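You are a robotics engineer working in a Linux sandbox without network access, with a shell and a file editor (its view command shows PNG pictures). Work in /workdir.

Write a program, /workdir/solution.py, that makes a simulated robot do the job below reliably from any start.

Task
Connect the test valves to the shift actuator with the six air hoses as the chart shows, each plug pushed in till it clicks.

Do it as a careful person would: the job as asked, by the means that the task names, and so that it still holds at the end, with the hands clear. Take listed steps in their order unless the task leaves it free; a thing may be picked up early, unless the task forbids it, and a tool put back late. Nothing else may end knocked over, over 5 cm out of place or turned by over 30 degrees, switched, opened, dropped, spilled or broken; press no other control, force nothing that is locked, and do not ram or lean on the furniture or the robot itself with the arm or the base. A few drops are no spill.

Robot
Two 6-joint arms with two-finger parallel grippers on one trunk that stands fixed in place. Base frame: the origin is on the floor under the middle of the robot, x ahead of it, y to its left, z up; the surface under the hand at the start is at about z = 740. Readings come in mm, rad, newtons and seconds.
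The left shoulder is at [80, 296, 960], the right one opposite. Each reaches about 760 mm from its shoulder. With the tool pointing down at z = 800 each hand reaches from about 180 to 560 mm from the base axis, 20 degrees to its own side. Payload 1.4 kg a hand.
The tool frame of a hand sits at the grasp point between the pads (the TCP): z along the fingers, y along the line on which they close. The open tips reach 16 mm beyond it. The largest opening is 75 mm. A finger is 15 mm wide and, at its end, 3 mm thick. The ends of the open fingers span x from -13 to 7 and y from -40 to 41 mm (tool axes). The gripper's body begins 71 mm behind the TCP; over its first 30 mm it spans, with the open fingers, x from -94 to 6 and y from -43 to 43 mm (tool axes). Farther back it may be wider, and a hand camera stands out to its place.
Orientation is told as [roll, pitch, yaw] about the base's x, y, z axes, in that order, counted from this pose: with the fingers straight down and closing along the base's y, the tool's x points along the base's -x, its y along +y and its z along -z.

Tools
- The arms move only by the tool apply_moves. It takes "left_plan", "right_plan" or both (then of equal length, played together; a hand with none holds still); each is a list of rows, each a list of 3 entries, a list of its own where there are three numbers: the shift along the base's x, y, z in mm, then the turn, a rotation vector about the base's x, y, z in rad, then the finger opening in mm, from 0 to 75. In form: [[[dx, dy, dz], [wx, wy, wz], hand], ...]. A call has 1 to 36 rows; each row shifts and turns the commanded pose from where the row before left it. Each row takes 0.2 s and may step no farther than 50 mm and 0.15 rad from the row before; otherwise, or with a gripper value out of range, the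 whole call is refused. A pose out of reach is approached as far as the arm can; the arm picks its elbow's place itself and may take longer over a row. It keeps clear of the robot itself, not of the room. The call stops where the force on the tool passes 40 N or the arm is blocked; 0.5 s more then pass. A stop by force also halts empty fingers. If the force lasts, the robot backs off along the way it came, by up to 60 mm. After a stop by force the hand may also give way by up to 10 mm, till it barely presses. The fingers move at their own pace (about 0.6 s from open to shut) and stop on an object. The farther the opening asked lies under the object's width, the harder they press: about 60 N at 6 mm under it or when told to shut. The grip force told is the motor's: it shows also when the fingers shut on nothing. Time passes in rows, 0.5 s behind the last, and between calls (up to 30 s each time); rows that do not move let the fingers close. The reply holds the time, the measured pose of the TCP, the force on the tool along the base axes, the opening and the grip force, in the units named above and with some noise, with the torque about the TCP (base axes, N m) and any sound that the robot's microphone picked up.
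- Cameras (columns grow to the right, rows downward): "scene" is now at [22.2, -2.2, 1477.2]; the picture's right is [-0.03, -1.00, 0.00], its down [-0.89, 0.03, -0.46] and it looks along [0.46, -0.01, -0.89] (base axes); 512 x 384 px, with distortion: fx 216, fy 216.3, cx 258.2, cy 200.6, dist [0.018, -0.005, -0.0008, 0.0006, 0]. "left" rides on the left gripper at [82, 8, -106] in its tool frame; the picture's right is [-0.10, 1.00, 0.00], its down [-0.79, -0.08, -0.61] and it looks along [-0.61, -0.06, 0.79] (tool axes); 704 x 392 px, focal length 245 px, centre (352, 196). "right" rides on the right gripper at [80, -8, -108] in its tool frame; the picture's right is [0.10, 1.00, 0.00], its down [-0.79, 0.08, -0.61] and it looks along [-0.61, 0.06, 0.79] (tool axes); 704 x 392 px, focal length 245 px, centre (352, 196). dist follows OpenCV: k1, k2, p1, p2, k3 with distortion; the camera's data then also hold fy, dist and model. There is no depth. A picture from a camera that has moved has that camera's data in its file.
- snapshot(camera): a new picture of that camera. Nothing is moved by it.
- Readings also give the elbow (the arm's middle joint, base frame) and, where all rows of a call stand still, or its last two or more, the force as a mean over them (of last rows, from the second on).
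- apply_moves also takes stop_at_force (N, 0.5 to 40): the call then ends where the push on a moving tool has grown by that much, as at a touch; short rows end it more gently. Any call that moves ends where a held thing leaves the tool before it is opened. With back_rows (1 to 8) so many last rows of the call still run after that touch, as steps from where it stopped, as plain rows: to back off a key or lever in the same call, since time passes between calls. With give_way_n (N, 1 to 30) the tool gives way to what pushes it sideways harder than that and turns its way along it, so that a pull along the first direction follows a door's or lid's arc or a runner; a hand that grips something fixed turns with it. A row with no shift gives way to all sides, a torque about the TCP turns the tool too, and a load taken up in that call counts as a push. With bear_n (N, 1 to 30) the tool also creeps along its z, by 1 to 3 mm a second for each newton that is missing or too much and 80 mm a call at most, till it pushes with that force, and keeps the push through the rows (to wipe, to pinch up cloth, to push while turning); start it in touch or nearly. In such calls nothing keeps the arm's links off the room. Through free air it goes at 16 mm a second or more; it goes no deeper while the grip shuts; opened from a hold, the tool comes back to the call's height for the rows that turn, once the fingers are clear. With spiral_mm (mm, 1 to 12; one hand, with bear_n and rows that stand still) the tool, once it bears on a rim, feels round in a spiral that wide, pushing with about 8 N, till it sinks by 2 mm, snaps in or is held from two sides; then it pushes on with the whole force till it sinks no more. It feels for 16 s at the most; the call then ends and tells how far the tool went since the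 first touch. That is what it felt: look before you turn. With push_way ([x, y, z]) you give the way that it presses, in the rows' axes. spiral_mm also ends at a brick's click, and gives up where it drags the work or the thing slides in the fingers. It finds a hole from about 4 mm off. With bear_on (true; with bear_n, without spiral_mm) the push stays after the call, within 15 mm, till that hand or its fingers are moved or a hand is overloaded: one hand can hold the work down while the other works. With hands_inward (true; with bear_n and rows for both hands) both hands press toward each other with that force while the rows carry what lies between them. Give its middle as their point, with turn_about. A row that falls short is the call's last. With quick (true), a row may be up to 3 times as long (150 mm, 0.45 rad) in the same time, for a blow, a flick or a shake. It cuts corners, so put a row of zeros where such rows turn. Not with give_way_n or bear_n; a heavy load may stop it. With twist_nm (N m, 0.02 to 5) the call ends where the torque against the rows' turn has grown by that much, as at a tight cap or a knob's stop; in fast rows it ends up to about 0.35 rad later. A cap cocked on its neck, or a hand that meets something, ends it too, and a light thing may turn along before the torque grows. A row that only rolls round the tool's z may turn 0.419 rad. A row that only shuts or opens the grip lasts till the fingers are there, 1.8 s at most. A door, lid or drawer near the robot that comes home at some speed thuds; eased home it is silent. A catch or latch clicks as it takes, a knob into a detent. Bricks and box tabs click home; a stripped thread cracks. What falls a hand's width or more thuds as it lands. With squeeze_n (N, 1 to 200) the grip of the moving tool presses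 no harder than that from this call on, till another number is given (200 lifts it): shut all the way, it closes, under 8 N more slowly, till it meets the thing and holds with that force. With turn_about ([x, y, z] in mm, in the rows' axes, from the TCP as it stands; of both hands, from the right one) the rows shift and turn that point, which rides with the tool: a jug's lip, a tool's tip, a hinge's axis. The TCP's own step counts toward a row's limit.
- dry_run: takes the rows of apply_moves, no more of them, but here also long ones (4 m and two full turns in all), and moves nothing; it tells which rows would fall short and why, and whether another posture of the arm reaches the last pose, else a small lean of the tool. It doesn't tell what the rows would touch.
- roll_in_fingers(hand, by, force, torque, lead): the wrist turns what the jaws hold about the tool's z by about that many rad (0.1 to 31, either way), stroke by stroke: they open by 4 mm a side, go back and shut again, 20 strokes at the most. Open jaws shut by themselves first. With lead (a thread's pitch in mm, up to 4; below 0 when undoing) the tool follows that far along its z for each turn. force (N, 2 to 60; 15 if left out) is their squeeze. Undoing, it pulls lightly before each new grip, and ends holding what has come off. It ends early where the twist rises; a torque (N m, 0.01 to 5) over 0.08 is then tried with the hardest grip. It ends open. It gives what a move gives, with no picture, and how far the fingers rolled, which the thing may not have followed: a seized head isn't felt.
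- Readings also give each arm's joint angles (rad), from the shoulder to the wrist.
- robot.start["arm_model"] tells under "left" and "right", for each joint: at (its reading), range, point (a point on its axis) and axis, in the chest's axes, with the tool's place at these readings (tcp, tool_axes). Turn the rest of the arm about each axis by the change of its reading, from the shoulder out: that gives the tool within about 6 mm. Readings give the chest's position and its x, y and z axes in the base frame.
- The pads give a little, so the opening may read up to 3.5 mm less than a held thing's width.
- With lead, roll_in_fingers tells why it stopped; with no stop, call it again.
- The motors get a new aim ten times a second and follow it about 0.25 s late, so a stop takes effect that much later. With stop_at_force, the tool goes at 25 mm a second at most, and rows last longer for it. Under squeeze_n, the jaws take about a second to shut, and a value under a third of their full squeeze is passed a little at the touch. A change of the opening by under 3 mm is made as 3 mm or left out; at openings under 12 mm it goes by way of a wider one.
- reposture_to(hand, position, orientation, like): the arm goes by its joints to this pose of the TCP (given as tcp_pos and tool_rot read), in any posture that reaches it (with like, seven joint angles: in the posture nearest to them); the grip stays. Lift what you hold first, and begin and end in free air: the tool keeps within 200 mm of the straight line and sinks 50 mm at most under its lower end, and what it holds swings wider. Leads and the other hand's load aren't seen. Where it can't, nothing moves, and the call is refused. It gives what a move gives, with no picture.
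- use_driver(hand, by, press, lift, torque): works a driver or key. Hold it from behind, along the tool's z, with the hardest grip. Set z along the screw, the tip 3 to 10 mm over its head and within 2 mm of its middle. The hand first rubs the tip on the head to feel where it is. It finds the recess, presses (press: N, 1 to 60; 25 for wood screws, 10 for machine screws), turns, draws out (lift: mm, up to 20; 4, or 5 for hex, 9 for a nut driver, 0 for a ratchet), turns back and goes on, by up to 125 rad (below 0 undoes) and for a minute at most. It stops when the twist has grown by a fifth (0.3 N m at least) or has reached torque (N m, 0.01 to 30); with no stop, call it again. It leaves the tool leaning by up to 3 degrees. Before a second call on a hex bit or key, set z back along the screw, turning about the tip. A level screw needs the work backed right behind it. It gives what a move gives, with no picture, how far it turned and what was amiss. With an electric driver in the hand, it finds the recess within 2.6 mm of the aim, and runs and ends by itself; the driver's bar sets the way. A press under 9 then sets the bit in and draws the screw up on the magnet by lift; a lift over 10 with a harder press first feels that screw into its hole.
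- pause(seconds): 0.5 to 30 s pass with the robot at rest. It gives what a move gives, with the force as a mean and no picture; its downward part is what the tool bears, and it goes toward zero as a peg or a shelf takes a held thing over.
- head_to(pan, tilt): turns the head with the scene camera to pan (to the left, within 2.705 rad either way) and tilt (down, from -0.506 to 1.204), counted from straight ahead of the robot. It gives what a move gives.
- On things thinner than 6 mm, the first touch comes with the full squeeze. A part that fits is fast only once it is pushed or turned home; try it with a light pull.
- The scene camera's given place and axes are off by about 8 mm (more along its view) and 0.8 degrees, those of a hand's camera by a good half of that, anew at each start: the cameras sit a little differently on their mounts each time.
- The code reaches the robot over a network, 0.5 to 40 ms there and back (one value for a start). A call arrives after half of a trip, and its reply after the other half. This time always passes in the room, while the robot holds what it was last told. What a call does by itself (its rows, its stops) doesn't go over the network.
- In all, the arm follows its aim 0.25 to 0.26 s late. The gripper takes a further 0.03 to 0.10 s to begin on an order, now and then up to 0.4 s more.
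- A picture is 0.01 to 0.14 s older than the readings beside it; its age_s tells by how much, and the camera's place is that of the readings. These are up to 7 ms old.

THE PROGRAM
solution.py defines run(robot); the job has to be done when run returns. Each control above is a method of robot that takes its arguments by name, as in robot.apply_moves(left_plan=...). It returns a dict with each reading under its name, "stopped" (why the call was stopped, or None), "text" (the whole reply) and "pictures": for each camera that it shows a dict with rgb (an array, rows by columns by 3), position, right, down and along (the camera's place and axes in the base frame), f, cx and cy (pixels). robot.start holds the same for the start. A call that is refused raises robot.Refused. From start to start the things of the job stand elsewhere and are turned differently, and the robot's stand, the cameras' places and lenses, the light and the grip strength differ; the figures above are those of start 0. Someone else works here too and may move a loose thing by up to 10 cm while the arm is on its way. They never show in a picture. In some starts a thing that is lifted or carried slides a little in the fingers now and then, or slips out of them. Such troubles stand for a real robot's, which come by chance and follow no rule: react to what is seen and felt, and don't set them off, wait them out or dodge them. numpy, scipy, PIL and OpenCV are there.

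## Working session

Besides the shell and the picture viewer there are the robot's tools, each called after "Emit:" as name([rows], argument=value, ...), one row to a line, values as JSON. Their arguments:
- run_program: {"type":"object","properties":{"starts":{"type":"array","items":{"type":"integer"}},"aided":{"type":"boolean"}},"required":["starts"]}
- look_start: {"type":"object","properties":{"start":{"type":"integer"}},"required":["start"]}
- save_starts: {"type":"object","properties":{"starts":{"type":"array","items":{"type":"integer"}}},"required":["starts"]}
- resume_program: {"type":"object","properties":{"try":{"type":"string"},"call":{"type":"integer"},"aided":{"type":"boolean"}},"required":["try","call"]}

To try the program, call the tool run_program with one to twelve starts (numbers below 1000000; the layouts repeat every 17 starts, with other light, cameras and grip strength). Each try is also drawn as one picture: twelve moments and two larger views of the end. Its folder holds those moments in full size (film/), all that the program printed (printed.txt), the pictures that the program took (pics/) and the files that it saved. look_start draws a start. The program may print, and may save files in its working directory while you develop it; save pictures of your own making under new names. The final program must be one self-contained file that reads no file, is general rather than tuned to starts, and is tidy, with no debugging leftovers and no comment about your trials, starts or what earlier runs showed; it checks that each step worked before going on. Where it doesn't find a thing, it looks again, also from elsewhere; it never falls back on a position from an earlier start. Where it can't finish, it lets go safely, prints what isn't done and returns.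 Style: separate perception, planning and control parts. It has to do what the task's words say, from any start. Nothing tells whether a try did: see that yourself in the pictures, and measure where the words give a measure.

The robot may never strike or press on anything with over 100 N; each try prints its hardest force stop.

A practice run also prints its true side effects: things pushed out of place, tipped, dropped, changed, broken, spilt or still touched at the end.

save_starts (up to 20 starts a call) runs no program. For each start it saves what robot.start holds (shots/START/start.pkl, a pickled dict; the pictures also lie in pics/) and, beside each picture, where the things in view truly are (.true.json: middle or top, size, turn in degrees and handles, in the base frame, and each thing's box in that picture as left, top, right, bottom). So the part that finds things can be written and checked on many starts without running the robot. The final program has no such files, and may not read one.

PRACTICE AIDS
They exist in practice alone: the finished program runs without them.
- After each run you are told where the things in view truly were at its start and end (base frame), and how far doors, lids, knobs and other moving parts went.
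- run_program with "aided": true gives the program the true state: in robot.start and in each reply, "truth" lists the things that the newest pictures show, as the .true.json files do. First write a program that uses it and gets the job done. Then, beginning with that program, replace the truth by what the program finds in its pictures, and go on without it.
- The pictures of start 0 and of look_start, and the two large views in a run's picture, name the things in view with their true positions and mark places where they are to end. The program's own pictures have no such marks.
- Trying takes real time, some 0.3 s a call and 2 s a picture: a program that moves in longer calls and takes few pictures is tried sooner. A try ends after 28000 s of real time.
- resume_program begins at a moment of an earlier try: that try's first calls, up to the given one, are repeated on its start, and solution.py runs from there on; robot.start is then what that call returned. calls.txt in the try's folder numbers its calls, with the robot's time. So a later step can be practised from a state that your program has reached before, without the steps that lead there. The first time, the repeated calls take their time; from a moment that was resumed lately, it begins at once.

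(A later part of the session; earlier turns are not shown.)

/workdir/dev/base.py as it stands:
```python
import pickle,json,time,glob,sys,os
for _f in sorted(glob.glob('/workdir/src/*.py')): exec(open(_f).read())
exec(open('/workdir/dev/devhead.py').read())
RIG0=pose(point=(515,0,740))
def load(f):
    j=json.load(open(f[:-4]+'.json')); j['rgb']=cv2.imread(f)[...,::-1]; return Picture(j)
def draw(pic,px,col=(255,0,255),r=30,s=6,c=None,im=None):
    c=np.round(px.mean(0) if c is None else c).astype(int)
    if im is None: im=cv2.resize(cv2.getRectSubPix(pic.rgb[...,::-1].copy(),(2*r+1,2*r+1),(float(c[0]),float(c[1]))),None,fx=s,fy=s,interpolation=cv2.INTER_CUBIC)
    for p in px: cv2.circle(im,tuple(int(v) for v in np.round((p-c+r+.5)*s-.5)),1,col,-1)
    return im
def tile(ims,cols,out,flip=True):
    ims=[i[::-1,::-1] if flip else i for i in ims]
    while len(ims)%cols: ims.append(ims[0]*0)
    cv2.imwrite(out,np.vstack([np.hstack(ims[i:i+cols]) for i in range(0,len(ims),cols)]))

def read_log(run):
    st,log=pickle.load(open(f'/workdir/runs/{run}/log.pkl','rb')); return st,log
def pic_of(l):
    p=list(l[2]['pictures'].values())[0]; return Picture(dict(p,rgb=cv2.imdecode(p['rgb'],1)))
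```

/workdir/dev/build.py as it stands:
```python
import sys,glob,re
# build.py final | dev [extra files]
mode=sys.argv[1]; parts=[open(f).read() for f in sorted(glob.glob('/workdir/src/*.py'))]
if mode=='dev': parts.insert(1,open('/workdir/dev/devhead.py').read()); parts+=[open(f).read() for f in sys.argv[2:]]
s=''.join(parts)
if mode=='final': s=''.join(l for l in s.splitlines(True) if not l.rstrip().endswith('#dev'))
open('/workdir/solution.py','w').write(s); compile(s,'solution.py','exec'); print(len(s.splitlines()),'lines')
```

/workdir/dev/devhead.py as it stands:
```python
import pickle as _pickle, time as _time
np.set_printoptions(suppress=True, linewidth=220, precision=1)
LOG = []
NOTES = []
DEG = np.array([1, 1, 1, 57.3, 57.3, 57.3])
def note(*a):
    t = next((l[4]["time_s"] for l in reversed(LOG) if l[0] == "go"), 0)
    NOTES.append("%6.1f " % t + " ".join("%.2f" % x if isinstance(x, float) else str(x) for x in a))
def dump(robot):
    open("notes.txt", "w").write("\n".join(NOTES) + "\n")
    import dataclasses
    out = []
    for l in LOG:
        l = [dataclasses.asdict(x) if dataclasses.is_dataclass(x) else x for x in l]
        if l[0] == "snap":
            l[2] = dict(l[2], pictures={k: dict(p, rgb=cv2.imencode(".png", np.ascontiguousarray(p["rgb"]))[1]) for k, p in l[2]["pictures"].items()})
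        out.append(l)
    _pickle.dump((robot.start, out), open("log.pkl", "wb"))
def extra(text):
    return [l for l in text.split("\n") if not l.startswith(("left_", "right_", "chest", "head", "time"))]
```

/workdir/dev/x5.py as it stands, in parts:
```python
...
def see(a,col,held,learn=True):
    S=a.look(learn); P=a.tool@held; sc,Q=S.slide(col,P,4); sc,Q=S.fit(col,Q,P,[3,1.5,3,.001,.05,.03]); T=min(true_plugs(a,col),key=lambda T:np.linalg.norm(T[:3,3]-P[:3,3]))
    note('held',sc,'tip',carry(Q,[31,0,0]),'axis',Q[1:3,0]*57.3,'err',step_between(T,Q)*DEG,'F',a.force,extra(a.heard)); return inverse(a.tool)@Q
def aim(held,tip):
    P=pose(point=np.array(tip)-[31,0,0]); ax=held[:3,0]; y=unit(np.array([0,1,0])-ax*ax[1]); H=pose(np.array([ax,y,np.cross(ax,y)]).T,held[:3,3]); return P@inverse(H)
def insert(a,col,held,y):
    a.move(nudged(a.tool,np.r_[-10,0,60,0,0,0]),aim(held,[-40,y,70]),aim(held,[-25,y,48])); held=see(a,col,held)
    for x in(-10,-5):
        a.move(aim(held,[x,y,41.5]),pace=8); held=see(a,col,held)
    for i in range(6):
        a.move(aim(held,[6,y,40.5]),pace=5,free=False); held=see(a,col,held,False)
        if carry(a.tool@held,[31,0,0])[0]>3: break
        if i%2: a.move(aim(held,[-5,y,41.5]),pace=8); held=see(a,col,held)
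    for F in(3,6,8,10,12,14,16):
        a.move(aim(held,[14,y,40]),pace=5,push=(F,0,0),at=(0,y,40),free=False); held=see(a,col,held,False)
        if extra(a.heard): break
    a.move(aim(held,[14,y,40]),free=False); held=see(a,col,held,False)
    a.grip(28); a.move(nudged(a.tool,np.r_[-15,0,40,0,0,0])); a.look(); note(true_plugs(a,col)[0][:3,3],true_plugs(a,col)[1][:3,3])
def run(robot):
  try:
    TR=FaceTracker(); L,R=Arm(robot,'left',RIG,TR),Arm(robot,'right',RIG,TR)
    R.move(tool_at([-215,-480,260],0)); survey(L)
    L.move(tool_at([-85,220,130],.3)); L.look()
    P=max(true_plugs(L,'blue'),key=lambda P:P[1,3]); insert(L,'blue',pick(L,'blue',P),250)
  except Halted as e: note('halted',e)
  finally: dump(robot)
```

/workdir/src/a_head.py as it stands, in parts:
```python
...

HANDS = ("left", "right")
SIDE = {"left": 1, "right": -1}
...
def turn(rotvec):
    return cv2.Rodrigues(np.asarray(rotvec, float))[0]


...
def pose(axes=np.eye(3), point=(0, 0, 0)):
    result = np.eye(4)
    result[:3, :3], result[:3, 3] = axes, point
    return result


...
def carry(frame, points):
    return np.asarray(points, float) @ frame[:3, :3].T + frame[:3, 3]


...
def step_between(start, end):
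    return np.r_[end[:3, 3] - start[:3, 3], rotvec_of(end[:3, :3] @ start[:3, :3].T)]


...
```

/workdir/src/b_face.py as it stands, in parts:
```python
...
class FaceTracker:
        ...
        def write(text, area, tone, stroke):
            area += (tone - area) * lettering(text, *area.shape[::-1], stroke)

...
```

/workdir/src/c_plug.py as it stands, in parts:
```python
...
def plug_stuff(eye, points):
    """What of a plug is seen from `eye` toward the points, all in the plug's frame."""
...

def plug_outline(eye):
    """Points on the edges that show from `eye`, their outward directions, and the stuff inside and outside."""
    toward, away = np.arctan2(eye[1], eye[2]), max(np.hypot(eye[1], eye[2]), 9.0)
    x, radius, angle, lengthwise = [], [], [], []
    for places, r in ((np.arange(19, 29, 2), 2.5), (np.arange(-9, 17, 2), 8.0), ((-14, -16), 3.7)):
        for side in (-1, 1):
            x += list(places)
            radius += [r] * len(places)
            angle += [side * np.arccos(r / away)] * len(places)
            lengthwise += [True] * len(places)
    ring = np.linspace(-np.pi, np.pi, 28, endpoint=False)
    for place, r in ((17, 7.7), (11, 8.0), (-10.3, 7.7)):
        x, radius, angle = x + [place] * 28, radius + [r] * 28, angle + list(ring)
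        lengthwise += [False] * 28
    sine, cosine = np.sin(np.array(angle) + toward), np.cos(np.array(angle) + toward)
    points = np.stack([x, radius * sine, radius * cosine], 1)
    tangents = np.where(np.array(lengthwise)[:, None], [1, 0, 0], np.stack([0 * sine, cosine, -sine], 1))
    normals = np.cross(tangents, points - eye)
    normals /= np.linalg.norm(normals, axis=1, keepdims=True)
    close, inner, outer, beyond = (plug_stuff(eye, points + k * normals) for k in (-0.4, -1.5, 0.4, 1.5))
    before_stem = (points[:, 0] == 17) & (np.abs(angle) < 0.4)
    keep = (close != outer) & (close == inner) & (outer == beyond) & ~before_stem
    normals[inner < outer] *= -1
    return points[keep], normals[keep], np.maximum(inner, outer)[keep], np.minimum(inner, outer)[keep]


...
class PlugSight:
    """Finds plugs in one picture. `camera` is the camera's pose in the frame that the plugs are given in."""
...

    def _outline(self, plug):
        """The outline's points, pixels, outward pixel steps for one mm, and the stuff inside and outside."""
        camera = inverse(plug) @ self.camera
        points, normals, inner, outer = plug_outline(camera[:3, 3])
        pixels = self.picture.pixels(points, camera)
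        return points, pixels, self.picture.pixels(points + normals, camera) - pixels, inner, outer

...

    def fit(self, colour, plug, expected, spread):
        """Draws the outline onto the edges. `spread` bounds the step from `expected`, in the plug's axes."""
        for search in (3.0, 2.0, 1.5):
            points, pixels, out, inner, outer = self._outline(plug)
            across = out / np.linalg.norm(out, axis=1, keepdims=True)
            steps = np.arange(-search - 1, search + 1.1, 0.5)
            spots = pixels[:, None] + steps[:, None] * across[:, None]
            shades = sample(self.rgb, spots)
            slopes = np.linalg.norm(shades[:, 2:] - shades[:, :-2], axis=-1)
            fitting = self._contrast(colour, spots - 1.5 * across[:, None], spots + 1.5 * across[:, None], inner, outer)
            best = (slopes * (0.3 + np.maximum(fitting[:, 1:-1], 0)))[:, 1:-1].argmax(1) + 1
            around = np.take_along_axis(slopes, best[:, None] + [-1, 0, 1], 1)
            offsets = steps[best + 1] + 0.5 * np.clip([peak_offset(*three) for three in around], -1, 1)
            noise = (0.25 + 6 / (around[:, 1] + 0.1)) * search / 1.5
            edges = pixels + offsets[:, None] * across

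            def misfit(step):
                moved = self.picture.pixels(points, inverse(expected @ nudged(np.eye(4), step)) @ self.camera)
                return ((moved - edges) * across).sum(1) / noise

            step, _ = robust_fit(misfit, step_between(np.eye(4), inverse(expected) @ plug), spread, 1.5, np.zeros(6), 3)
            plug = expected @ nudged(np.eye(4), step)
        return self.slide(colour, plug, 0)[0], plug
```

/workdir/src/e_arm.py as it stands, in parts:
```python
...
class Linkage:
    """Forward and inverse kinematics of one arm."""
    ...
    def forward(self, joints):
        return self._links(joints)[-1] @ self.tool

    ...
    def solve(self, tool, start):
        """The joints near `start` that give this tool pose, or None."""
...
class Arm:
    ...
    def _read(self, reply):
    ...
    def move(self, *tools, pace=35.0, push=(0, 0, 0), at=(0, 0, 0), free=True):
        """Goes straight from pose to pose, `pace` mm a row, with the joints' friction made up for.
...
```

```bash
cd /workdir; cut -c1-260 runs/011_start0/notes.txt; cut -c1-260 runs/011_start2/notes.txt | tail -24
```

```text
   2.8 look 3 (32, array([ 8.9,  3. , -0.5,  1.9, -1.2, -1.1]))
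   5.3 look 5 (34, array([-2.2, -4.9,  1.3, -0.5,  0.2, -0.3]))
   7.6 look 7 (26, array([ 1.6,  3.4, -0.2,  1.2,  0.2, -0. ]))
   7.6 look 8 (26, array([-0.2, -0.3,  0. ,  0.1,  0.1,  0.5]))
  12.9 look 11 (25, array([ 0.9,  0.9,  0.3, -0.5, -0.2, -0.2]))
  14.7 look 13 (23, array([ 0.3, -1.8,  0.5, -0. ,  0.2, -0.2]))
  14.7 plug 0.8828996 [-1.1  0.1  1.5  0.1  1.4 -0.2] tool off [-1.5 -0.5 66.4  0.1 -0.7  0.1]
  16.3 look 15 (16, array([ 0.7,  0.6, -0.1,  0.1,  0.1, -0.1]))
  16.3 plug 0.84938955 [-1.7  0.2  1.7  0.2  2.8 -0.4] tool off [-1.6 -0.3 22.2  0.1 -0.8 -0. ]
  17.6 look 17 (14, array([-1. ,  0. , -0.4,  0. ,  0.1,  0.1]))
  17.6 plug 0.83378446 [ 0.  -0.1  0.1  0.2  2.1  0.7] tool off [-2.4 -0.5  9.1 -0.   0.9 -1.4]
  19.0 look 19 (12, array([ 1.2,  0.9,  0.3, -0.1,  0.1, -0.1]))
  19.0 plug 0.864148 [ 0.3 -0.2 -0.1  0.1  1.2  0.2] tool off [-0.2  0.6  0.2  0.   0.8  0.3]
  20.7 width 14.70
  22.3 look 22 (15, array([-0.9, -1.3, -0.7,  0.1, -0.3,  0.1]))
  22.3 held 0.8289518 tip [-25.2 250.4  44.3] axis [0.1 3. ] err [ 2.9 -0.6 -2.1 -0.1 -2.   0.1] F [-3.6  0.5  0.4] ["left joints allow a turn about the tool's z of: [2.269, -1.92]"]
  23.9 look 24 (13, array([-0.6, -0.5, -0.2, -0. , -0.2,  0. ]))
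  23.9 held 0.828534 tip [ -8.6 248.7  42.8] axis [0.2 1.9] err [ 4.4 -0.4 -2.5 -0.4 -3.9  0.2] F [-4.1  0.2  0.3] ["left joints allow a turn about the tool's z of: [2.269, -1.92]"]
  25.3 look 26 (13, array([-0. ,  0.5,  0.1,  0.1,  0. ,  0. ]))
  25.3 held 0.82487285 tip [ -4.9 248.5  42.8] axis [-0.1  0.6] err [ 5.  -0.6 -3.3 -0.2 -4.6  0.9] F [-4.3  0.3  0.8] ["left joints allow a turn about the tool's z of: [2.269, -1.92]"]
  27.2 look 28 (13, array([-0.3,  0. ,  0.3, -0. ,  0. , -0.1]))
  27.2 held 0.8314168 tip [  3.2 248.5  41.9] axis [-0.3  0.3] err [ 3.2 -0.5 -1.9 -0.3 -4.3  0.7] F [-4.7 -0.4  0.9] ["left joints allow a turn about the tool's z of: [2.269, -1.92]"]
  28.8 look 30 (13, array([-1. , -0.3, -0.1, -0.1,  0.2, -0. ]))
  28.8 held 0.8306125 tip [  7.  249.9  39.9] axis [-0.3 -1.2] err [ 3.  -0.1 -2.4 -0.1 -4.8  0.7] F [-9.4 -0.3  2.8] ["left joints allow a turn about the tool's z of: [2.269, -1.92]"]
  30.1 look 32 (13, array([ 0.3,  0.2, -0.1, -0.1, -0.2, -0.1]))
  30.1 held 0.8330708 tip [  7.4 250.1  39.8] axis [ 0.4 -0.9] err [ 3.4 -0.1 -2.7 -0.1 -5.1  0.4] F [-7.3  0.2  3.5] ["left joints allow a turn about the tool's z of: [2.269, -1.92]"]
  32.8 look 35 (16, array([ 0.9,  1.8, -0.8, -0. , -0.1,  0.2]))
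  32.8 [-31.  250.2   8. ] [-57.  140.9   8. ]
  12.5 look 11 (25, array([ 1.8,  1.7,  0.3, -0.4, -0.1, -0.5]))
  14.5 look 13 (14, array([ 0.3,  0.5,  0.6,  0.3,  0.6, -0. ]))
  14.5 plug 0.8942394 [ 0.4 -0.2  1.1 -0.2  0.6 -0.3] tool off [-1.2 -0.3 67.7  0.3  0.4 -0.1]
  16.1 look 15 (11, array([ 0.1, -1.7,  1.1,  0.1,  0. ,  0. ]))
  16.1 plug 0.84884113 [ 0.3 -0.2  1.1 -0.3  1.   0.2] tool off [-4.1 -0.3 21.   0.1  0.5 -0.2]
  17.5 look 17 (10, array([ 0.2, -0.4, -0. , -0. , -0. ,  0.1]))
  17.5 plug 0.8349219 [ 2.   0.   0.1  0.  -0.1 -0.1] tool off [-3.3 -0.1  6.7 -0.4  1.2  0.4]
  18.9 look 19 (10, array([ 0.2,  1. , -1. , -0.2, -0.2,  0.2]))
  18.9 plug 0.8480655 [ 2.1  0.  -0.2  0.1 -0.2 -0.1] tool off [-0.9  0.7 -1.2 -0.2 -0.   0.2]
  20.8 width 14.80
  22.8 look 22 (14, array([-1.1, -0.9, -1.5, -0. , -0.4, -0.1]))
  22.8 held 0.8450662 tip [-27.1 249.   45.2] axis [0.  1.7] err [ 1.9 -0.  -1.9 -0.1 -2.7  0. ] F [-4.1  0.   0.2] ["left joints allow a turn about the tool's z of: [2.269, -1.92]"]
  24.6 look 24 (14, array([ 0.5, -0.1,  0.4, -0. , -0.3, -0. ]))
  24.6 held 0.84807 tip [-10.  249.6  43.7] axis [-0.1  1.3] err [ 3.  -0.4 -1.5 -0.1 -4.3 -0.1] F [-3.3  0.   0.6] ["left joints allow a turn about the tool's z of: [2.269, -1.92]"]
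  26.1 look 26 (13, array([-0.3,  0.1, -0.1,  0. ,  0. ,  0. ]))
  26.1 held 0.8582707 tip [ -4.7 249.5  42.1] axis [-0.2  0.5] err [ 3.2 -0.4 -1.8  0.2 -4.5 -0.2] F [-4.4 -0.4 -0.5] ["left joints allow a turn about the tool's z of: [2.269, -1.92]"]
  28.0 look 28 (13, array([-0.3, -0.2, -0.3,  0. ,  0. ,  0. ]))
  28.0 held 0.8570969 tip [  4.1 248.6  40.5] axis [-0.7 -0.6] err [ 3.1  0.  -1.9  0.1 -3.4 -0.7] F [-4.3 -0.2  0.1] ["left joints allow a turn about the tool's z of: [2.269, -1.92]"]
  29.4 look 30 (13, array([-1.2, -0.1, -0.4, -0.1,  0.2, -0.2]))
  29.4 held 0.8537459 tip [  6.9 249.6  39.9] axis [-0.1 -1.7] err [ 2.9 -0.3 -2.1  0.2 -3.3 -0.2] F [-8.9  0.7  3.5] ["left joints allow a turn about the tool's z of: [2.269, -1.92]"]
  30.7 look 32 (13, array([ 0.9, -0.1,  0.6,  0. , -0.2,  0.1]))
  30.7 held 0.85045624 tip [  7.4 248.8  39.2] axis [-1.2 -2.2] err [ 3.4 -0.5 -2.5  0.1 -2.8 -1.2] F [-3.1 -0.8  5.8] ["left joints allow a turn about the tool's z of: [2.269, -1.92]"]
  33.5 look 35 (16, array([ 1.8,  2.1, -0.8, -0. , -0.1,  0.1]))
  33.5 [-39.8 242.1   8. ] [-88.7 133.4   8. ]
```

```bash
cd /workdir; cat > dev/t16.py <<'EOF'
exec(open('/workdir/dev/base.py').read())
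def true_plug(t): return pose(turn([0,0,np.radians(t['yaw']+90)])@turn([0,np.radians(90-t['tilt']),0]),np.array(t['centre'])-[515,0,740])@pose(point=(-10,0,0))
ims=[]
for run in sys.argv[1:]:
  st,log=read_log(run)
  for n in(19,24,30):
    l=log[n-1]; p=pic_of(l); S=PlugSight(p,l[6]); T=true_plug(max([t for t in l[2]['truth'] if t['name']=='blue hose plug'],key=lambda t:t['centre'][1]))
    sc,Q=S.fit('blue',T,T,[3,1.5,3,.001,.05,.03]); px=S._outline(Q)[1]; im=draw(p,px,r=26,s=9); ims.append(draw(p,S._outline(T)[1],(0,255,0),r=26,s=9,c=px.mean(0),im=im))
tile(ims,3,'v/m.png')
EOF
python dev/t16.py 011_start0 011_start2
```

```text
(no output)
```

View /workdir/v/m.png

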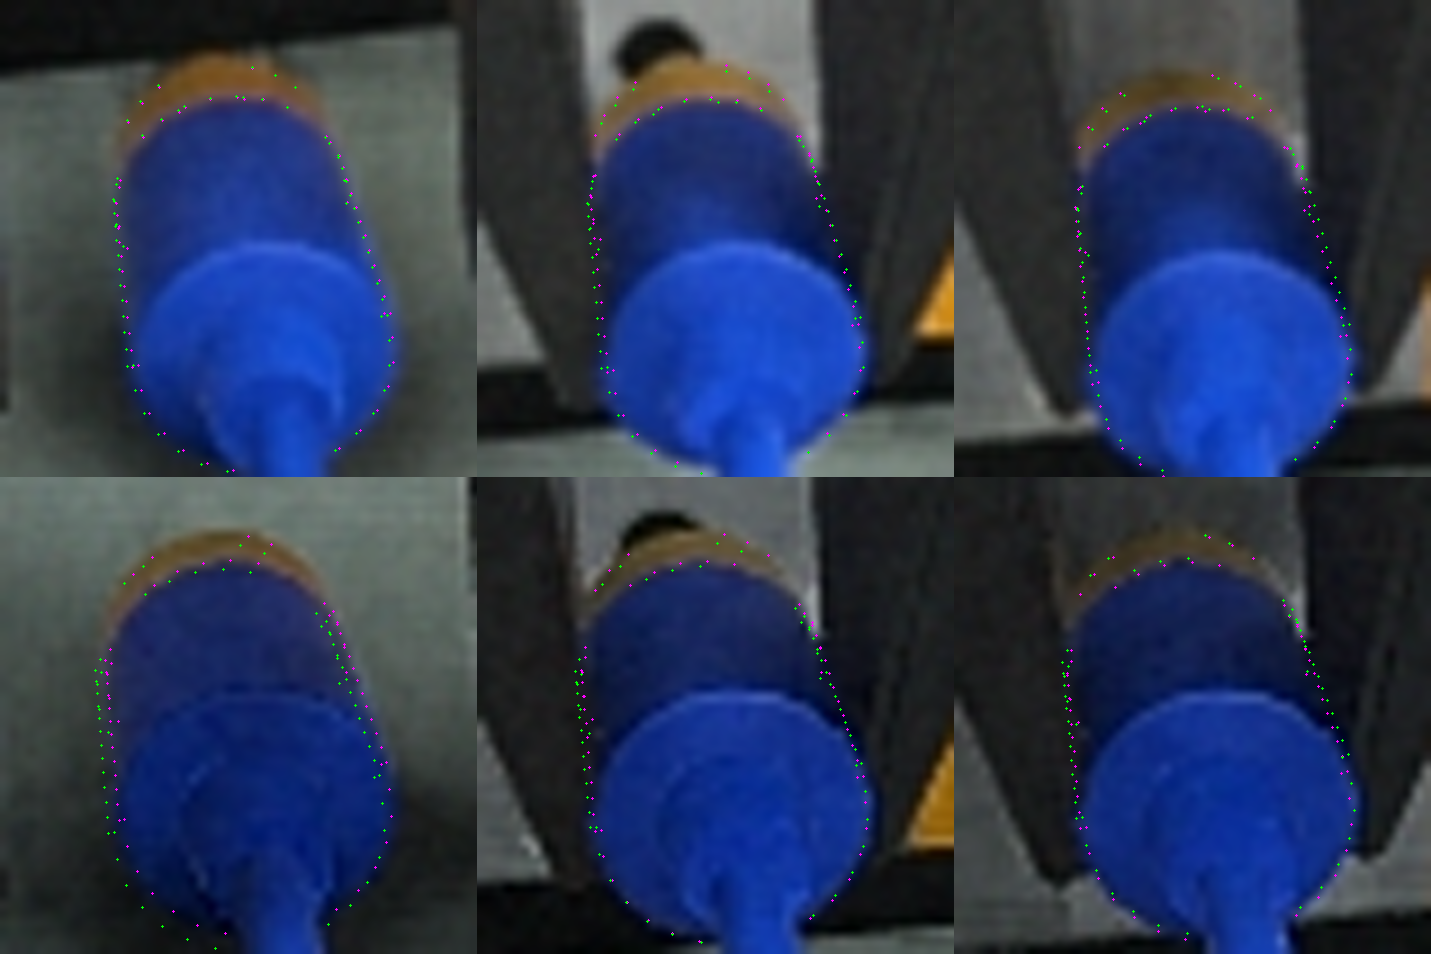

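```bash
cd /workdir; python - <<'EOF'
s=open('/workdir/src/c_plug.py').read()
a=s.index("def plug_outline"); b=s.index("HUES =")
s=s[:a]+'''PLUG_SIDES = np.array([(x, 2.5) for x in range(19, 29, 2)] + [(x, 7.9) for x in range(-9, 17, 2)]
                      + [(-14, 3.7), (-16, 3.7)])
PLUG_RIMS = np.array([(17, 8.0), (11, 8.0), (-10.4, 7.7)])


def plug_outline(eye, gripped):
    """Points on the edges that show from `eye`, their outward directions, and the stuff inside and outside.
    Between fingers the sides are too dark to be seen, but the back rim stands out all round."""
    toward, away = np.arctan2(eye[1], eye[2]), max(np.hypot(eye[1], eye[2]), 9.0)
    edges = [(x, radius, angle, 0) for x, radius in PLUG_RIMS for angle in np.linspace(-np.pi, np.pi, 33)[1:]]
    if not gripped:
        edges += [(x, radius, side * np.arccos(radius / away), 1) for x, radius in PLUG_SIDES for side in (-1, 1)]
    x, radius, angle, lengthwise = np.array(edges).T
    sine, cosine = np.sin(angle + toward), np.cos(angle + toward)
    points = np.stack([x, radius * sine, radius * cosine], 1)
    normals = np.cross(np.where(lengthwise[:, None], [1, 0, 0], np.stack([0 * x, cosine, -sine], 1)), points - eye)
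    normals /= np.linalg.norm(normals, axis=1, keepdims=True)
    inner, close, outer, beyond = (plug_stuff(eye, points + k * normals) for k in (-1.2, -0.4, 0.4, 1.2))
    keep = (close != outer) & (close == inner) & (outer == beyond) & ~((x == 17) & (np.abs(angle) < 0.3))
    if gripped:
        keep |= (x < 0) & (np.abs(angle) < 1.6)
    normals[inner < outer] *= -1
    return points[keep], normals[keep], np.maximum(inner, outer)[keep], np.minimum(inner, outer)[keep]


'''+s[b:]
s=s.replace("def _outline(self, plug):","def _outline(self, plug, gripped=False):").replace("plug_outline(camera[:3, 3])","plug_outline(camera[:3, 3], gripped)")
s=s.replace("def fit(self, colour, plug, expected, spread):","def fit(self, colour, plug, expected, spread, gripped=False):").replace("points, pixels, out, inner, outer = self._outline(plug)","points, pixels, out, inner, outer = self._outline(plug, gripped)")
s=s.replace("(0.3 + np.maximum(fitting[:, 1:-1], 0))","(0.3 + np.maximum(fitting[:, 1:-1], 0) * (inner != outer)[:, None])")
open('/workdir/src/c_plug.py','w').write(s)
s=open('/workdir/dev/devhead.py').read().replace('"left_", "right_"','"left", "right"'); open('/workdir/dev/devhead.py','w').write(s)
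s=open('/workdir/dev/x5.py').read().replace("[3,1.5,3,.001,.05,.03])","[3,1.5,3,.001,.05,.03],True)"); open('/workdir/dev/x5.py','w').write(s)
EOF
cat > dev/t16.py <<'EOF'
exec(open('/workdir/dev/base.py').read())
def true_plug(t): return pose(turn([0,0,np.radians(t['yaw']+90)])@turn([0,np.radians(90-t['tilt']),0]),np.array(t['centre'])-[515,0,740])@pose(point=(-10,0,0))
ims=[]
for run in sys.argv[1:]:
  st,log=read_log(run)
  for n in(22,24,26,28,30,32):
    l=log[n-1]; p=pic_of(l); S=PlugSight(p,l[6]); T=true_plug(max([t for t in l[2]['truth'] if t['name']=='blue hose plug'],key=lambda t:t['centre'][1]))
    sc,Q=S.fit('blue',T,T,[3,1.5,3,.001,.05,.03],True); px=S._outline(Q,True)[1]; im=draw(p,px,r=26,s=7); print(sc,step_between(T,Q)*DEG,carry(Q,[31,0,0])-carry(T,[31,0,0]))
    if n%4==2: ims.append(draw(p,S._outline(T,True)[1],(0,255,0),r=26,s=7,c=px.mean(0),im=im))
tile(ims,3,'v/m.png')
EOF
python dev/t16.py 011_start0 011_start2; python dev/build.py dev dev/x5.py
```

```text
0.82648385 [-0.7 -0.3 -0.   0.   2.2 -0.2] [-0.7 -0.4 -1.2]
0.83024067 [-0.4  0.   0.6 -0.   1.9 -0.4] [-0.4 -0.2 -0.5]
0.8259197 [-0.7 -0.1  0.7  0.   1.9 -0.1] [-0.7 -0.1 -0.3]
0.8361487 [-2.6  0.1  2.2  0.   2.5 -0. ] [-2.7  0.1  0.8]
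0.83300376 [-2.4  0.5  1.7  0.1  2.1  0.3] [-2.6  0.6  0.5]
0.8337068 [-2.3  0.4  1.6 -0.1  2.2 -0.7] [-2.5  0.   0.4]
0.8258507 [-2.1  0.3  0.1 -0.   1.1 -0.3] [-2.1  0.2 -0.5]
0.8281726 [-1.8  0.   1.2 -0.   0.8 -0.7] [-1.8 -0.4  0.8]
0.8386348 [-2.1 -0.   1.2 -0.1  0.9 -1.3] [-2.1 -0.8  0.7]
0.8371247 [-1.3  0.3  0.6 -0.1  1.5 -1.6] [-1.4 -0.5 -0.2]
0.83052295 [-1.4 -0.   0.5 -0.1  0.9 -0.9] [-1.4 -0.5 -0. ]
0.8186479 [-0.8 -0.1  0.2 -0.   0.5 -0.4] [-0.8 -0.3 -0.1]
672 lines
```

Emit:
run_program(starts=[0,2], aided=true)

```text
start 0: the program ran to its end; ended at 47 s after 53 calls; force stops 0; side effects: air blue hose a is still touched; picture: runs/012_start0/film.png
truly, at the start (base frame, mm): blue air hose middle [344.0, 191.0, 743.0]; blue hose plug middle [475.0, 220.0, 748.0], turned -95.0 degrees; blue hose plug middle [468.0, 140.0, 748.0], turned -95.0 degrees; green air hose middle [303.0, -62.0, 744.0]; green hose plug middle [430.0, -28.0, 748.0], turned -95.0 degrees; green hose plug middle [429.0, -108.0, 748.0], turned -92.0 degrees; red air hose middle [388.0, 360.0, 743.0]; red hose plug middle [506.0, 423.0, 748.0], turned -79.0 degrees; red hose plug middle [521.0, 344.0, 748.0], turned -79.0 degrees; yellow air hose middle [332.0, -168.0, 743.0]; yellow hose plug middle [464.0, -149.0, 748.0], turned -99.0 degrees; yellow hose plug middle [451.0, -228.0, 748.0], turned -99.0 degrees; white air hose middle [327.0, 12.0, 744.0]; white hose plug middle [435.0, 89.0, 748.0], turned -71.0 degrees; white hose plug middle [460.0, 12.0, 748.0], turned -77.0 degrees; orange air hose middle [251.0, -400.0, 743.0]
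truly, at the end (base frame, mm): blue air hose middle [361.0, 210.0, 750.0]; blue hose plug middle [503.0, 250.0, 780.0], turned -89.0 degrees; blue hose plug middle [468.0, 140.0, 748.0], turned -95.0 degrees; green air hose middle [303.0, -62.0, 744.0]; green hose plug middle [430.0, -28.0, 748.0], turned -95.0 degrees; green hose plug middle [429.0, -108.0, 748.0], turned -92.0 degrees; red air hose middle [388.0, 360.0, 743.0]; red hose plug middle [506.0, 423.0, 748.0], turned -79.0 degrees; red hose plug middle [521.0, 344.0, 748.0], turned -79.0 degrees; yellow air hose middle [332.0, -168.0, 743.0]; yellow hose plug middle [464.0, -149.0, 748.0], turned -99.0 degrees; yellow hose plug middle [451.0, -228.0, 748.0], turned -99.0 degrees; white air hose middle [327.0, 12.0, 744.0]; white hose plug middle [435.0, 89.0, 748.0], turned -71.0 degrees; white hose plug middle [460.0, 12.0, 748.0], turned -77.0 degrees; orange air hose middle [251.0, -400.0, 743.0]

start 2: the program ran to its end; ended at 50 s after 55 calls; force stops 0; side effects: air blue hose a is still touched; picture: runs/012_start2/film.png
truly, at the start (base frame, mm): blue air hose middle [301.0, 136.0, 744.0]; blue hose plug middle [421.0, 216.0, 748.0], turned -70.0 degrees; blue hose plug middle [420.0, 137.0, 748.0], turned -70.0 degrees; green air hose middle [287.0, -45.0, 744.0]; green hose plug middle [420.0, -29.0, 748.0], turned -98.0 degrees; green hose plug middle [406.0, -103.0, 748.0], turned -101.0 degrees; red air hose middle [341.0, 315.0, 743.0]; red hose plug middle [469.0, 355.0, 748.0], turned -90.0 degrees; red hose plug middle [469.0, 275.0, 748.0], turned -90.0 degrees; yellow air hose middle [348.0, -102.0, 743.0]; yellow hose plug middle [477.0, -67.0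, 748.0], turned -93.0 degrees; yellow hose plug middle [474.0, -147.0, 748.0], turned -93.0 degrees; white air hose middle [307.0, 48.0, 744.0]; white hose plug middle [429.0, 91.0, 748.0], turned -86.0 degrees; white hose plug middle [440.0, 15.0, 748.0], turned -90.0 degrees; orange air hose middle [275.0, -233.0, 743.0]
truly, at the end (base frame, mm): blue air hose middle [348.0, 187.0, 752.0]; blue hose plug middle [504.0, 249.0, 780.0], turned -89.0 degrees; blue hose plug middle [433.0, 137.0, 748.0], turned -71.0 degrees; green air hose middle [287.0, -45.0, 744.0]; green hose plug middle [420.0, -29.0, 748.0], turned -98.0 degrees; green hose plug middle [406.0, -103.0, 748.0], turned -101.0 degrees; red air hose middle [341.0, 315.0, 743.0]; red hose plug middle [469.0, 355.0, 748.0], turned -90.0 degrees; red hose plug middle [469.0, 275.0, 748.0], turned -90.0 degrees; yellow air hose middle [348.0, -102.0, 743.0]; yellow hose plug middle [477.0, -67.0, 748.0], turned -93.0 degrees; yellow hose plug middle [474.0, -147.0, 748.0], turned -93.0 degrees; white air hose middle [312.0, 79.0, 744.0]; white hose plug middle [432.0, 90.0, 748.0], turned -99.0 degrees; white hose plug middle [438.0, 15.0, 748.0], turned -99.0 degrees; orange air hose middle [275.0, -233.0, 743.0]
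```

```bash
cd /workdir; for k in 0 2; do grep -v ' look ' runs/012_start$k/notes.txt | cut -c1-330 ; done
```

```text
  14.5 plug 0.88857526 [-1.2  0.1  1.6  0.2  2.6  0. ] tool off [-1.8 -1.3 66.3 -0.2 -1.9 -0.1]
  16.0 plug 0.82579726 [-2.8  0.4  2.6  0.4  4.4 -0.7] tool off [ 1.  -0.6 22.  -0.  -1.5  0.4]
  17.4 plug 0.8174179 [-0.8  0.1  0.8  0.3  3.7 -0.1] tool off [-2.5 -0.3  8.5 -0.   0.6 -0.9]
  18.8 plug 0.8151477 [-1.6 -0.1  1.   0.3  2.8  0.2] tool off [ 0.8  0.2 -0.3 -0.1  1.  -0.2]
  20.5 width 14.70
  22.1 held 0.7969555 tip [-26.5 250.6  43.2] axis [-0.5  0.1] err [-0.5 -0.1 -0.6 -0.2  1.9 -0.5] F [-3.3  0.5  0.2] []
  23.9 held 0.81780773 tip [-11.4 249.8  43.3] axis [-0.2  0. ] err [-2.4 -0.1  1.7  0.   2.  -0.2] F [-4.1  0.8  0.4] []
  25.2 held 0.82213825 tip [ -6.3 250.7  41.5] axis [ 0.3 -0.4] err [-3.3  0.7  1.1  0.3  2.4 -0.7] F [-4.1  0.6  1. ] []
  27.0 held 0.8238446 tip [ -0.2 249.5  40.2] axis [-0.4 -0.7] err [-2.2 -0.1  1.8  0.5  1.8 -1.4] F [-6.2 -0.2  2.7] []
  28.4 held 0.8233879 tip [ -0.3 250.   40.1] axis [ 0.5 -1. ] err [-2.3  0.9  1.8  0.3  2.  -0.5] F [-6.7  0.5  3.2] []
  29.7 held 0.80779225 tip [ -6.  249.9  34.5] axis [ 0.2 -0.6] err [-1.  -0.2 -0.   0.1  1.6  0.2] F [ 2.4 -1.1 -1.4] []
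  31.5 held 0.8273874 tip [ -0.4 249.8  40.5] axis [-0.1 -1. ] err [-2.4  0.8  1.2  0.3  2.  -0.1] F [-3.3  0.7  1.1] []
  32.9 held 0.8137344 tip [ -0.5 250.1  40.3] axis [-0.4 -0.8] err [-2.5  0.3  1.9  0.3  1.8 -0.4] F [-6.4 -0.3  2.4] []
  34.2 held 0.81333125 tip [ -5.4 251.2  35.9] axis [ 0.2 -0.5] err [-1.4  0.1 -0.5  0.1  2.5  0.2] F [ 4.6 -1.  -1.7] []
  36.0 held 0.8242388 tip [ -0.7 251.2  40.6] axis [-0.1 -1.2] err [-2.7  0.2  1.4  0.5  2.2 -0.1] F [-5.2  0.3  1.2] []
  37.4 held 0.8124021 tip [ -0.3 250.2  40.4] axis [-0.1 -0.6] err [-2.3  0.2  1.9  0.2  1.6 -0.1] F [-3.8  1.8  1.6] []
  38.6 held 0.80969024 tip [ -5.5 250.7  37.1] axis [ 0.2 -0.3] err [-1.5  0.6  0.6 -0.   2.3  0.2] F [ 4.1  0.4 -0.9] []
  40.6 held 0.8217962 tip [  1.4 249.6  40.6] axis [-0.9 -2.2] err [-2.5  0.1  1.8  0.5  2.2 -0.9] F [-9.4 -0.1  2.7] []
  42.2 held 0.8261095 tip [  6.  249.6  40.4] axis [-0.1 -1.4] err [-2.  -0.2  1.4  0.2  2.4 -1.1] F [-14.4   0.5   4.8] []
  43.6 held 0.8316034 tip [  6.2 249.5  40.4] axis [-0.2 -1.4] err [-2.8  0.7  1.4  0.1  2.4 -1.2] F [-13.2  -0.4   3.5] []
  45.1 held 0.82751656 tip [  6.2 249.7  40.5] axis [ 0.2 -1.5] err [-2.8  0.8  1.4  0.1  2.5 -0.8] F [-15.    0.    2.2] []
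  47.0 halted stopped in row 3 (left hand): the arm was blocked; the commanded pose is now the measured one
  14.6 plug 0.8985802 [ 0.1 -0.3  1.2 -0.6  1.6 -0.3] tool off [-2.1  1.2 67.2  0.5 -0.7 -0.1]
  16.1 plug 0.8009381 [-0.7 -0.7  1.7 -1.   2.6 -0.5] tool off [-3.3  0.8 21.   0.8 -0.3  0.6]
  17.5 plug 0.8098791 [ 0.7 -0.3  0.9 -0.6  1.7 -0.2] tool off [-1.6 -0.7  7.5 -0.4  1.  -0.3]
  18.8 plug 0.8178831 [ 1.3 -0.3  0.4 -0.5  1.5 -0.1] tool off [-1.   0.7  0.  -0.2  0.2 -0. ]
  20.6 width 14.80
  22.6 held 0.8137375 tip [-29.4 248.3  46.8] axis [-0.3 -0.8] err [-2.4  0.5  0.4 -0.1  1.8 -0.3] F [-3.3 -0.9  2.1] []
  24.4 held 0.8389597 tip [-10.1 249.2  42.3] axis [-0.9  0.3] err [-1.2  0.7  0.5 -0.1  1.7 -0.9] F [-3.5  0.5  1. ] []
  25.8 held 0.8394345 tip [ -5.5 251.8  42.7] axis [ 0.6 -0.1] err [-1.5  0.7  0.9  0.3  1.1 -0.4] F [-3.7 -0.6  0.2] []
  27.6 held 0.8136587 tip [  0.3 249.6  40.3] axis [-0.4 -0.6] err [-1.7 -0.2  0.7  0.4  1.6 -0.4] F [-6.4  0.6  3. ] []
  29.1 held 0.8139629 tip [  0.1 249.4  40.5] axis [-0.3 -0.6] err [-1.9  0.8  0.8 -0.1  0.6 -1.3] F [-5.   1.1  2.9] []
  30.3 held 0.82908857 tip [ -7.7 252.2  35.4] axis [ 0.8 -1.2] err [-1.7  0.1  0.1  0.1  1.2 -1.2] F [ 3.4  0.4 -2.4] []
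  32.2 held 0.81237197 tip [  0.3 249.6  40.4] axis [-0.2 -0.9] err [-1.7 -0.1  0.8  0.2  0.9 -1.2] F [-4.7  0.2  1.6] []
  33.6 held 0.8114732 tip [  0.2 249.3  40.5] axis [-0.9 -0.8] err [-1.8 -0.2  0.9  0.4  0.8 -0.9] F [-6.3  0.1  3.5] []
  34.9 held 0.84000695 tip [ -6.7 251.2  36.7] axis [ 0.1 -1. ] err [-2.7  0.3  0.4  0.2  2.  -0.9] F [ 4.  -0.6 -1.8] []
  36.7 held 0.81634873 tip [  0.2 249.4  40.5] axis [-0.3 -0.9] err [-1.8  0.7  1.   0.2  0.9 -1.3] F [-4.7  1.3  2.6] []
  38.2 held 0.80783516 tip [  0.2 249.6  40.4] axis [-0. -1.] err [-1.8  0.8  0.9  0.2  1.  -1. ] F [-6.8  0.6  3.2] []
  39.5 held 0.8413117 tip [ -7.  251.1  38.5] axis [ 0.2 -0.4] err [-3.   0.2  0.9  0.2  1.4 -0.8] F [ 3.4 -0.2 -2. ] []
  41.7 held 0.81048214 tip [  2.8 249.5  40.2] axis [-0.3 -2.5] err [-1.2 -0.2  1.3  0.4  1.5 -1.3] F [-11.5  -0.5   4.7] []
  43.4 held 0.8194891 tip [  6.4 249.4  40.4] axis [-0.5 -1.6] err [-1.6 -0.1  1.3  0.2  1.6 -1.5] F [-9.  -1.7  5. ] []
  44.8 held 0.8137769 tip [  6.8 249.5  40.4] axis [-0.  -1.5] err [-2.2  0.7  1.2  0.   1.5 -1. ] F [-11.5   0.    4.5] []
  46.3 held 0.8120536 tip [  7.2 249.7  40.4] axis [ 0.2 -1.4] err [-1.8  0.8  1.1  0.   1.4 -0.8] F [-13.9  -1.3   3.9] []
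  47.8 held 0.812799 tip [  7.4 249.5  40.4] axis [-0.4 -1.4] err [-1.6 -0.1  1.2  0.2  1.4 -1.4] F [-18.8  -1.    2.8] []
  49.8 halted stopped in row 3 (left hand): the arm was blocked; the commanded pose is now the measured one
```

```bash
cd /workdir; cat > dev/t17.py <<'EOF'
exec(open('/workdir/dev/base.py').read())
st,log=read_log(sys.argv[1]); link=Linkage(st['arm_model']['left'],pose(np.array(st['chest axes']).T,st['chest position']))
for l in log[int(sys.argv[2]):]:
    if l[0]=='go':
        q=link.solve(l[2],l[3]); print(l[4]['time_s'],(q-l[3])*1e3 if q is not None else None,step_between(link.forward(l[3]),l[2])*DEG,l[4]['left_ft_force'],l[4]['left_ft_torque'],extra(l[4]['text'])); last=l
    else: print('      ',[(t['centre'],t['yaw'],t['tilt']) for t in l[2]['truth'] if t['name']=='blue hose plug' and t['centre'][1]>200])
print(last[4]['text'])
EOF
python dev/t17.py 012_start2 40; grep -il "click\|sound" runs/*/*.txt
```

```text
38.2 [ -3.8  25.7 -20.5 -39.   13.    0.7] [13.   2.1 -0.9  0.3 -2.   0.7] [-6.8, 0.6, 3.2] [0.01, -0.06, 0.0] []
       [([496.0, 249.0, 780.0], -89.0, 90)]
39.5 [ -0.8 -24.9   8.  -20.1  10.1   5.5] [ 5.5  1.1  9.7  0.  -2.2  0.6] [3.4, -0.2, -2.0] [0.06, 0.06, -0.03] []
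       [([490.0, 251.0, 778.0], -89.0, 91)]
41.7 [  -6.8   26.   -33.8 -112.4   -0.9  -11.3] [34.1 -1.  10.1 -0.6 -6.8 -0.2] [-11.5, -0.5, 4.7] [0.01, -0.11, 0.07] []
       [([498.0, 250.0, 780.0], -89.0, 89)]
43.4 [  -9.5   16.1  -25.8 -200.9   16.5   -0.1] [ 51.    0.7  23.8  -0.8 -12.1   1.1] [-9.0, -1.7, 5.0] [0.03, 0.13, 0.0] []
       [([502.0, 250.0, 780.0], -89.0, 90)]
44.8 [  -9.4   11.7  -33.  -249.3   32.5   13. ] [ 63.9   1.2  35.4  -1.  -15.6   2.3] [-11.5, 0.0, 4.5] [0.02, 0.18, -0.09] []
       [([503.0, 249.0, 780.0], -89.0, 90)]
46.3 [ -10.8    7.6  -56.6 -289.9   33.1  -12.1] [ 79.9   1.2  52.2  -0.5 -19.4   1.4] [-13.9, -1.3, 3.9] [-0.01, 0.18, 0.01] []
       [([503.0, 249.0, 780.0], -89.0, 90)]
47.8 [ -12.7    2.3  -74.5 -338.4   36.   -12.2] [ 94.8   0.9  69.9  -0.9 -23.5   1.7] [-18.8, -1.0, 2.8] [0.0, 0.19, 0.02] []
       [([503.0, 250.0, 780.0], -89.0, 90)]
49.8 [ -15.5   -2.4  -83.7 -395.7   43.2    5.3] [108.3   1.   85.3  -1.9 -27.6   2.9] [0.5, -0.9, 1.9] [-0.01, -0.04, -0.02] ['stops so far: 1', 'stopped in row 3 (left hand): the arm was blocked; the commanded pose is now the measured one']
time_s: 49.8
left_tcp_pos: [487.1, 249.3, 796.9]
left_tool_rot: [-0.012, -0.564, 0.023]
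left_ft_force: [0.5, -0.9, 1.9]
left_ft_torque: [-0.01, -0.04, -0.02]
left_gripper_width: 14.8
left_finger_force: 57.7
left_joint angles: [0.131, 0.513, 0.0, 2.018, 0.051, 1.641, 0.131]
left_elbow: [207.9, 279.9, 1190.0]
right_tcp_pos: [299.5, -481.4, 999.3]
right_tool_rot: [0.009, 0.012, -0.003]
right_ft_force: [-0.5, 0.1, 0.1]
right_ft_torque: [0.0, 0.02, -0.01]
right_gripper_width: 75.1
right_finger_force: 0.1
right_joint angles: [-0.571, 0.264, 0.0, 1.45, 1.442, 1.569, -0.567]
right_elbow: [135.0, -348.0, 1215.0]
left joints allow a turn about the tool's z of: [2.269, -1.92]
chest position: [0.0, -0.1, 960.0]
chest axes: [[1.0, -0.0001, 0.0001], [0.0001, 1.0, 0.0], [-0.0001, 0.0, 1.0]]
head pan, tilt: [0.126, 0.991]
stops so far: 1
stopped in row 3 (left hand): the arm was blocked; the commanded pose is now the measured one
```

```bash
cd /workdir; python - <<'EOF'
s=open('/workdir/dev/x5.py').read()
a=s.index("    for i in range(6):"); b=s.index("def run(")
s=s[:a]+'''    a.move(aim(held,[6,y,40.5]),pace=5,free=False); held=see(a,col,held,False)
    for F in(3,7,10,12):
        a.move(aim(held,[11,y,40]),pace=5,push=(F,0,0),at=(0,y,40),free=False); held=see(a,col,held,False)
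    if MODE[0]==0:
        a.move(aim(held,[8,y,40]),free=False); held=see(a,col,held,False)
        for F in(-2,-4,-6,-9):
            a.move(aim(held,[5,y,40]),pace=5,push=(F,0,0),at=(0,y,40),free=False); held=see(a,col,held,False)
    else:
        for F in(14,17,20,23,26):
            send=a._send; got=[]; a._send=got.extend
            a.move(aim(held,[11,y,40]),pace=5,push=(F,0,0),at=(0,y,40),free=False); a._send=send
            d=step_between(a.aim,got[-1]); a.aim=got[-1]
            o=a.robot.apply_moves(left_plan=[[list(d[:3]/4),list(d[3:]/4),0]]*4+[[[0,0,0],[0,0,0],0]]*2,bear_n=F,push_way=[1,0,0],bear_on=True); a._read(o); a.heard=o['text']; LOG.append(('go','left',a.aim,a.joints,o))
            note(o['text'] if F==14 else ''); held=see(a,col,held,False)
            if o['stopped']: break
MODE=[0]
'''+s[b:]
s=s.replace("insert(L,'blue',pick","MODE[0]=int(P[0,3]<-80); insert(L,'blue',pick")
open('/workdir/dev/x6.py','w').write(s)
EOF
python dev/build.py dev dev/x6.py
```

```text
679 lines
```

Emit:
run_program(starts=[0,2], aided=true)

```text
start 0: the program ran to its end; ended at 42 s after 46 calls; force stops 0; side effects: air blue hose a is still touched; picture: runs/013_start0/film.png
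truly, at the start (base frame, mm): blue air hose middle [344.0, 191.0, 743.0]; blue hose plug middle [475.0, 220.0, 748.0], turned -95.0 degrees; blue hose plug middle [468.0, 140.0, 748.0], turned -95.0 degrees; green air hose middle [303.0, -62.0, 744.0]; green hose plug middle [430.0, -28.0, 748.0], turned -95.0 degrees; green hose plug middle [429.0, -108.0, 748.0], turned -92.0 degrees; red air hose middle [388.0, 360.0, 743.0]; red hose plug middle [506.0, 423.0, 748.0], turned -79.0 degrees; red hose plug middle [521.0, 344.0, 748.0], turned -79.0 degrees; yellow air hose middle [332.0, -168.0, 743.0]; yellow hose plug middle [464.0, -149.0, 748.0], turned -99.0 degrees; yellow hose plug middle [451.0, -228.0, 748.0], turned -99.0 degrees; white air hose middle [327.0, 12.0, 744.0]; white hose plug middle [435.0, 89.0, 748.0], turned -71.0 degrees; white hose plug middle [460.0, 12.0, 748.0], turned -77.0 degrees; orange air hose middle [251.0, -400.0, 743.0]
truly, at the end (base frame, mm): blue air hose middle [322.0, 185.0, 747.0]; blue hose plug middle [424.0, 259.0, 753.0], turned -91.0 degrees; blue hose plug middle [468.0, 140.0, 748.0], turned -95.0 degrees; green air hose middle [303.0, -62.0, 744.0]; green hose plug middle [430.0, -28.0, 748.0], turned -95.0 degrees; green hose plug middle [429.0, -108.0, 748.0], turned -92.0 degrees; red air hose middle [388.0, 360.0, 743.0]; red hose plug middle [506.0, 423.0, 748.0], turned -79.0 degrees; red hose plug middle [521.0, 344.0, 748.0], turned -79.0 degrees; yellow air hose middle [332.0, -168.0, 743.0]; yellow hose plug middle [464.0, -149.0, 748.0], turned -99.0 degrees; yellow hose plug middle [451.0, -228.0, 748.0], turned -99.0 degrees; white air hose middle [327.0, 12.0, 744.0]; white hose plug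 middle [435.0, 89.0, 748.0], turned -71.0 degrees; white hose plug middle [460.0, 12.0, 748.0], turned -77.0 degrees; orange air hose middle [251.0, -400.0, 743.0]

start 2: the program ran to its end; ended at 38 s after 40 calls; force stops 0; side effects: air blue hose a is still touched; picture: runs/013_start2/film.png
truly, at the start (base frame, mm): blue air hose middle [301.0, 136.0, 744.0]; blue hose plug middle [421.0, 216.0, 748.0], turned -70.0 degrees; blue hose plug middle [420.0, 137.0, 748.0], turned -70.0 degrees; green air hose middle [287.0, -45.0, 744.0]; green hose plug middle [420.0, -29.0, 748.0], turned -98.0 degrees; green hose plug middle [406.0, -103.0, 748.0], turned -101.0 degrees; red air hose middle [341.0, 315.0, 743.0]; red hose plug middle [469.0, 355.0, 748.0], turned -90.0 degrees; red hose plug middle [469.0, 275.0, 748.0], turned -90.0 degrees; yellow air hose middle [348.0, -102.0, 743.0]; yellow hose plug middle [477.0, -67.0, 748.0], turned -93.0 degrees; yellow hose plug middle [474.0, -147.0, 748.0], turned -93.0 degrees; white air hose middle [307.0, 48.0, 744.0]; white hose plug middle [429.0, 91.0, 748.0], turned -86.0 degrees; white hose plug middle [440.0, 15.0, 748.0], turned -90.0 degrees; orange air hose middle [275.0, -233.0, 743.0]
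truly, at the end (base frame, mm): blue air hose middle [351.0, 188.0, 751.0]; blue hose plug middle [508.0, 250.0, 780.0], turned -89.0 degrees; blue hose plug middle [434.0, 136.0, 748.0], turned -72.0 degrees; green air hose middle [287.0, -45.0, 744.0]; green hose plug middle [420.0, -29.0, 748.0], turned -98.0 degrees; green hose plug middle [406.0, -103.0, 748.0], turned -101.0 degrees; red air hose middle [341.0, 315.0, 743.0]; red hose plug middle [469.0, 355.0, 748.0], turned -90.0 degrees; red hose plug middle [469.0, 275.0, 748.0], turned -90.0 degrees; yellow air hose middle [348.0, -102.0, 743.0]; yellow hose plug middle [477.0, -67.0, 748.0], turned -93.0 degrees; yellow hose plug middle [474.0, -147.0, 748.0], turned -93.0 degrees; white air hose middle [312.0, 81.0, 744.0]; white hose plug middle [432.0, 89.0, 748.0], turned -100.0 degrees; white hose plug middle [438.0, 15.0, 748.0], turned -99.0 degrees; orange air hose middle [275.0, -233.0, 743.0]
```

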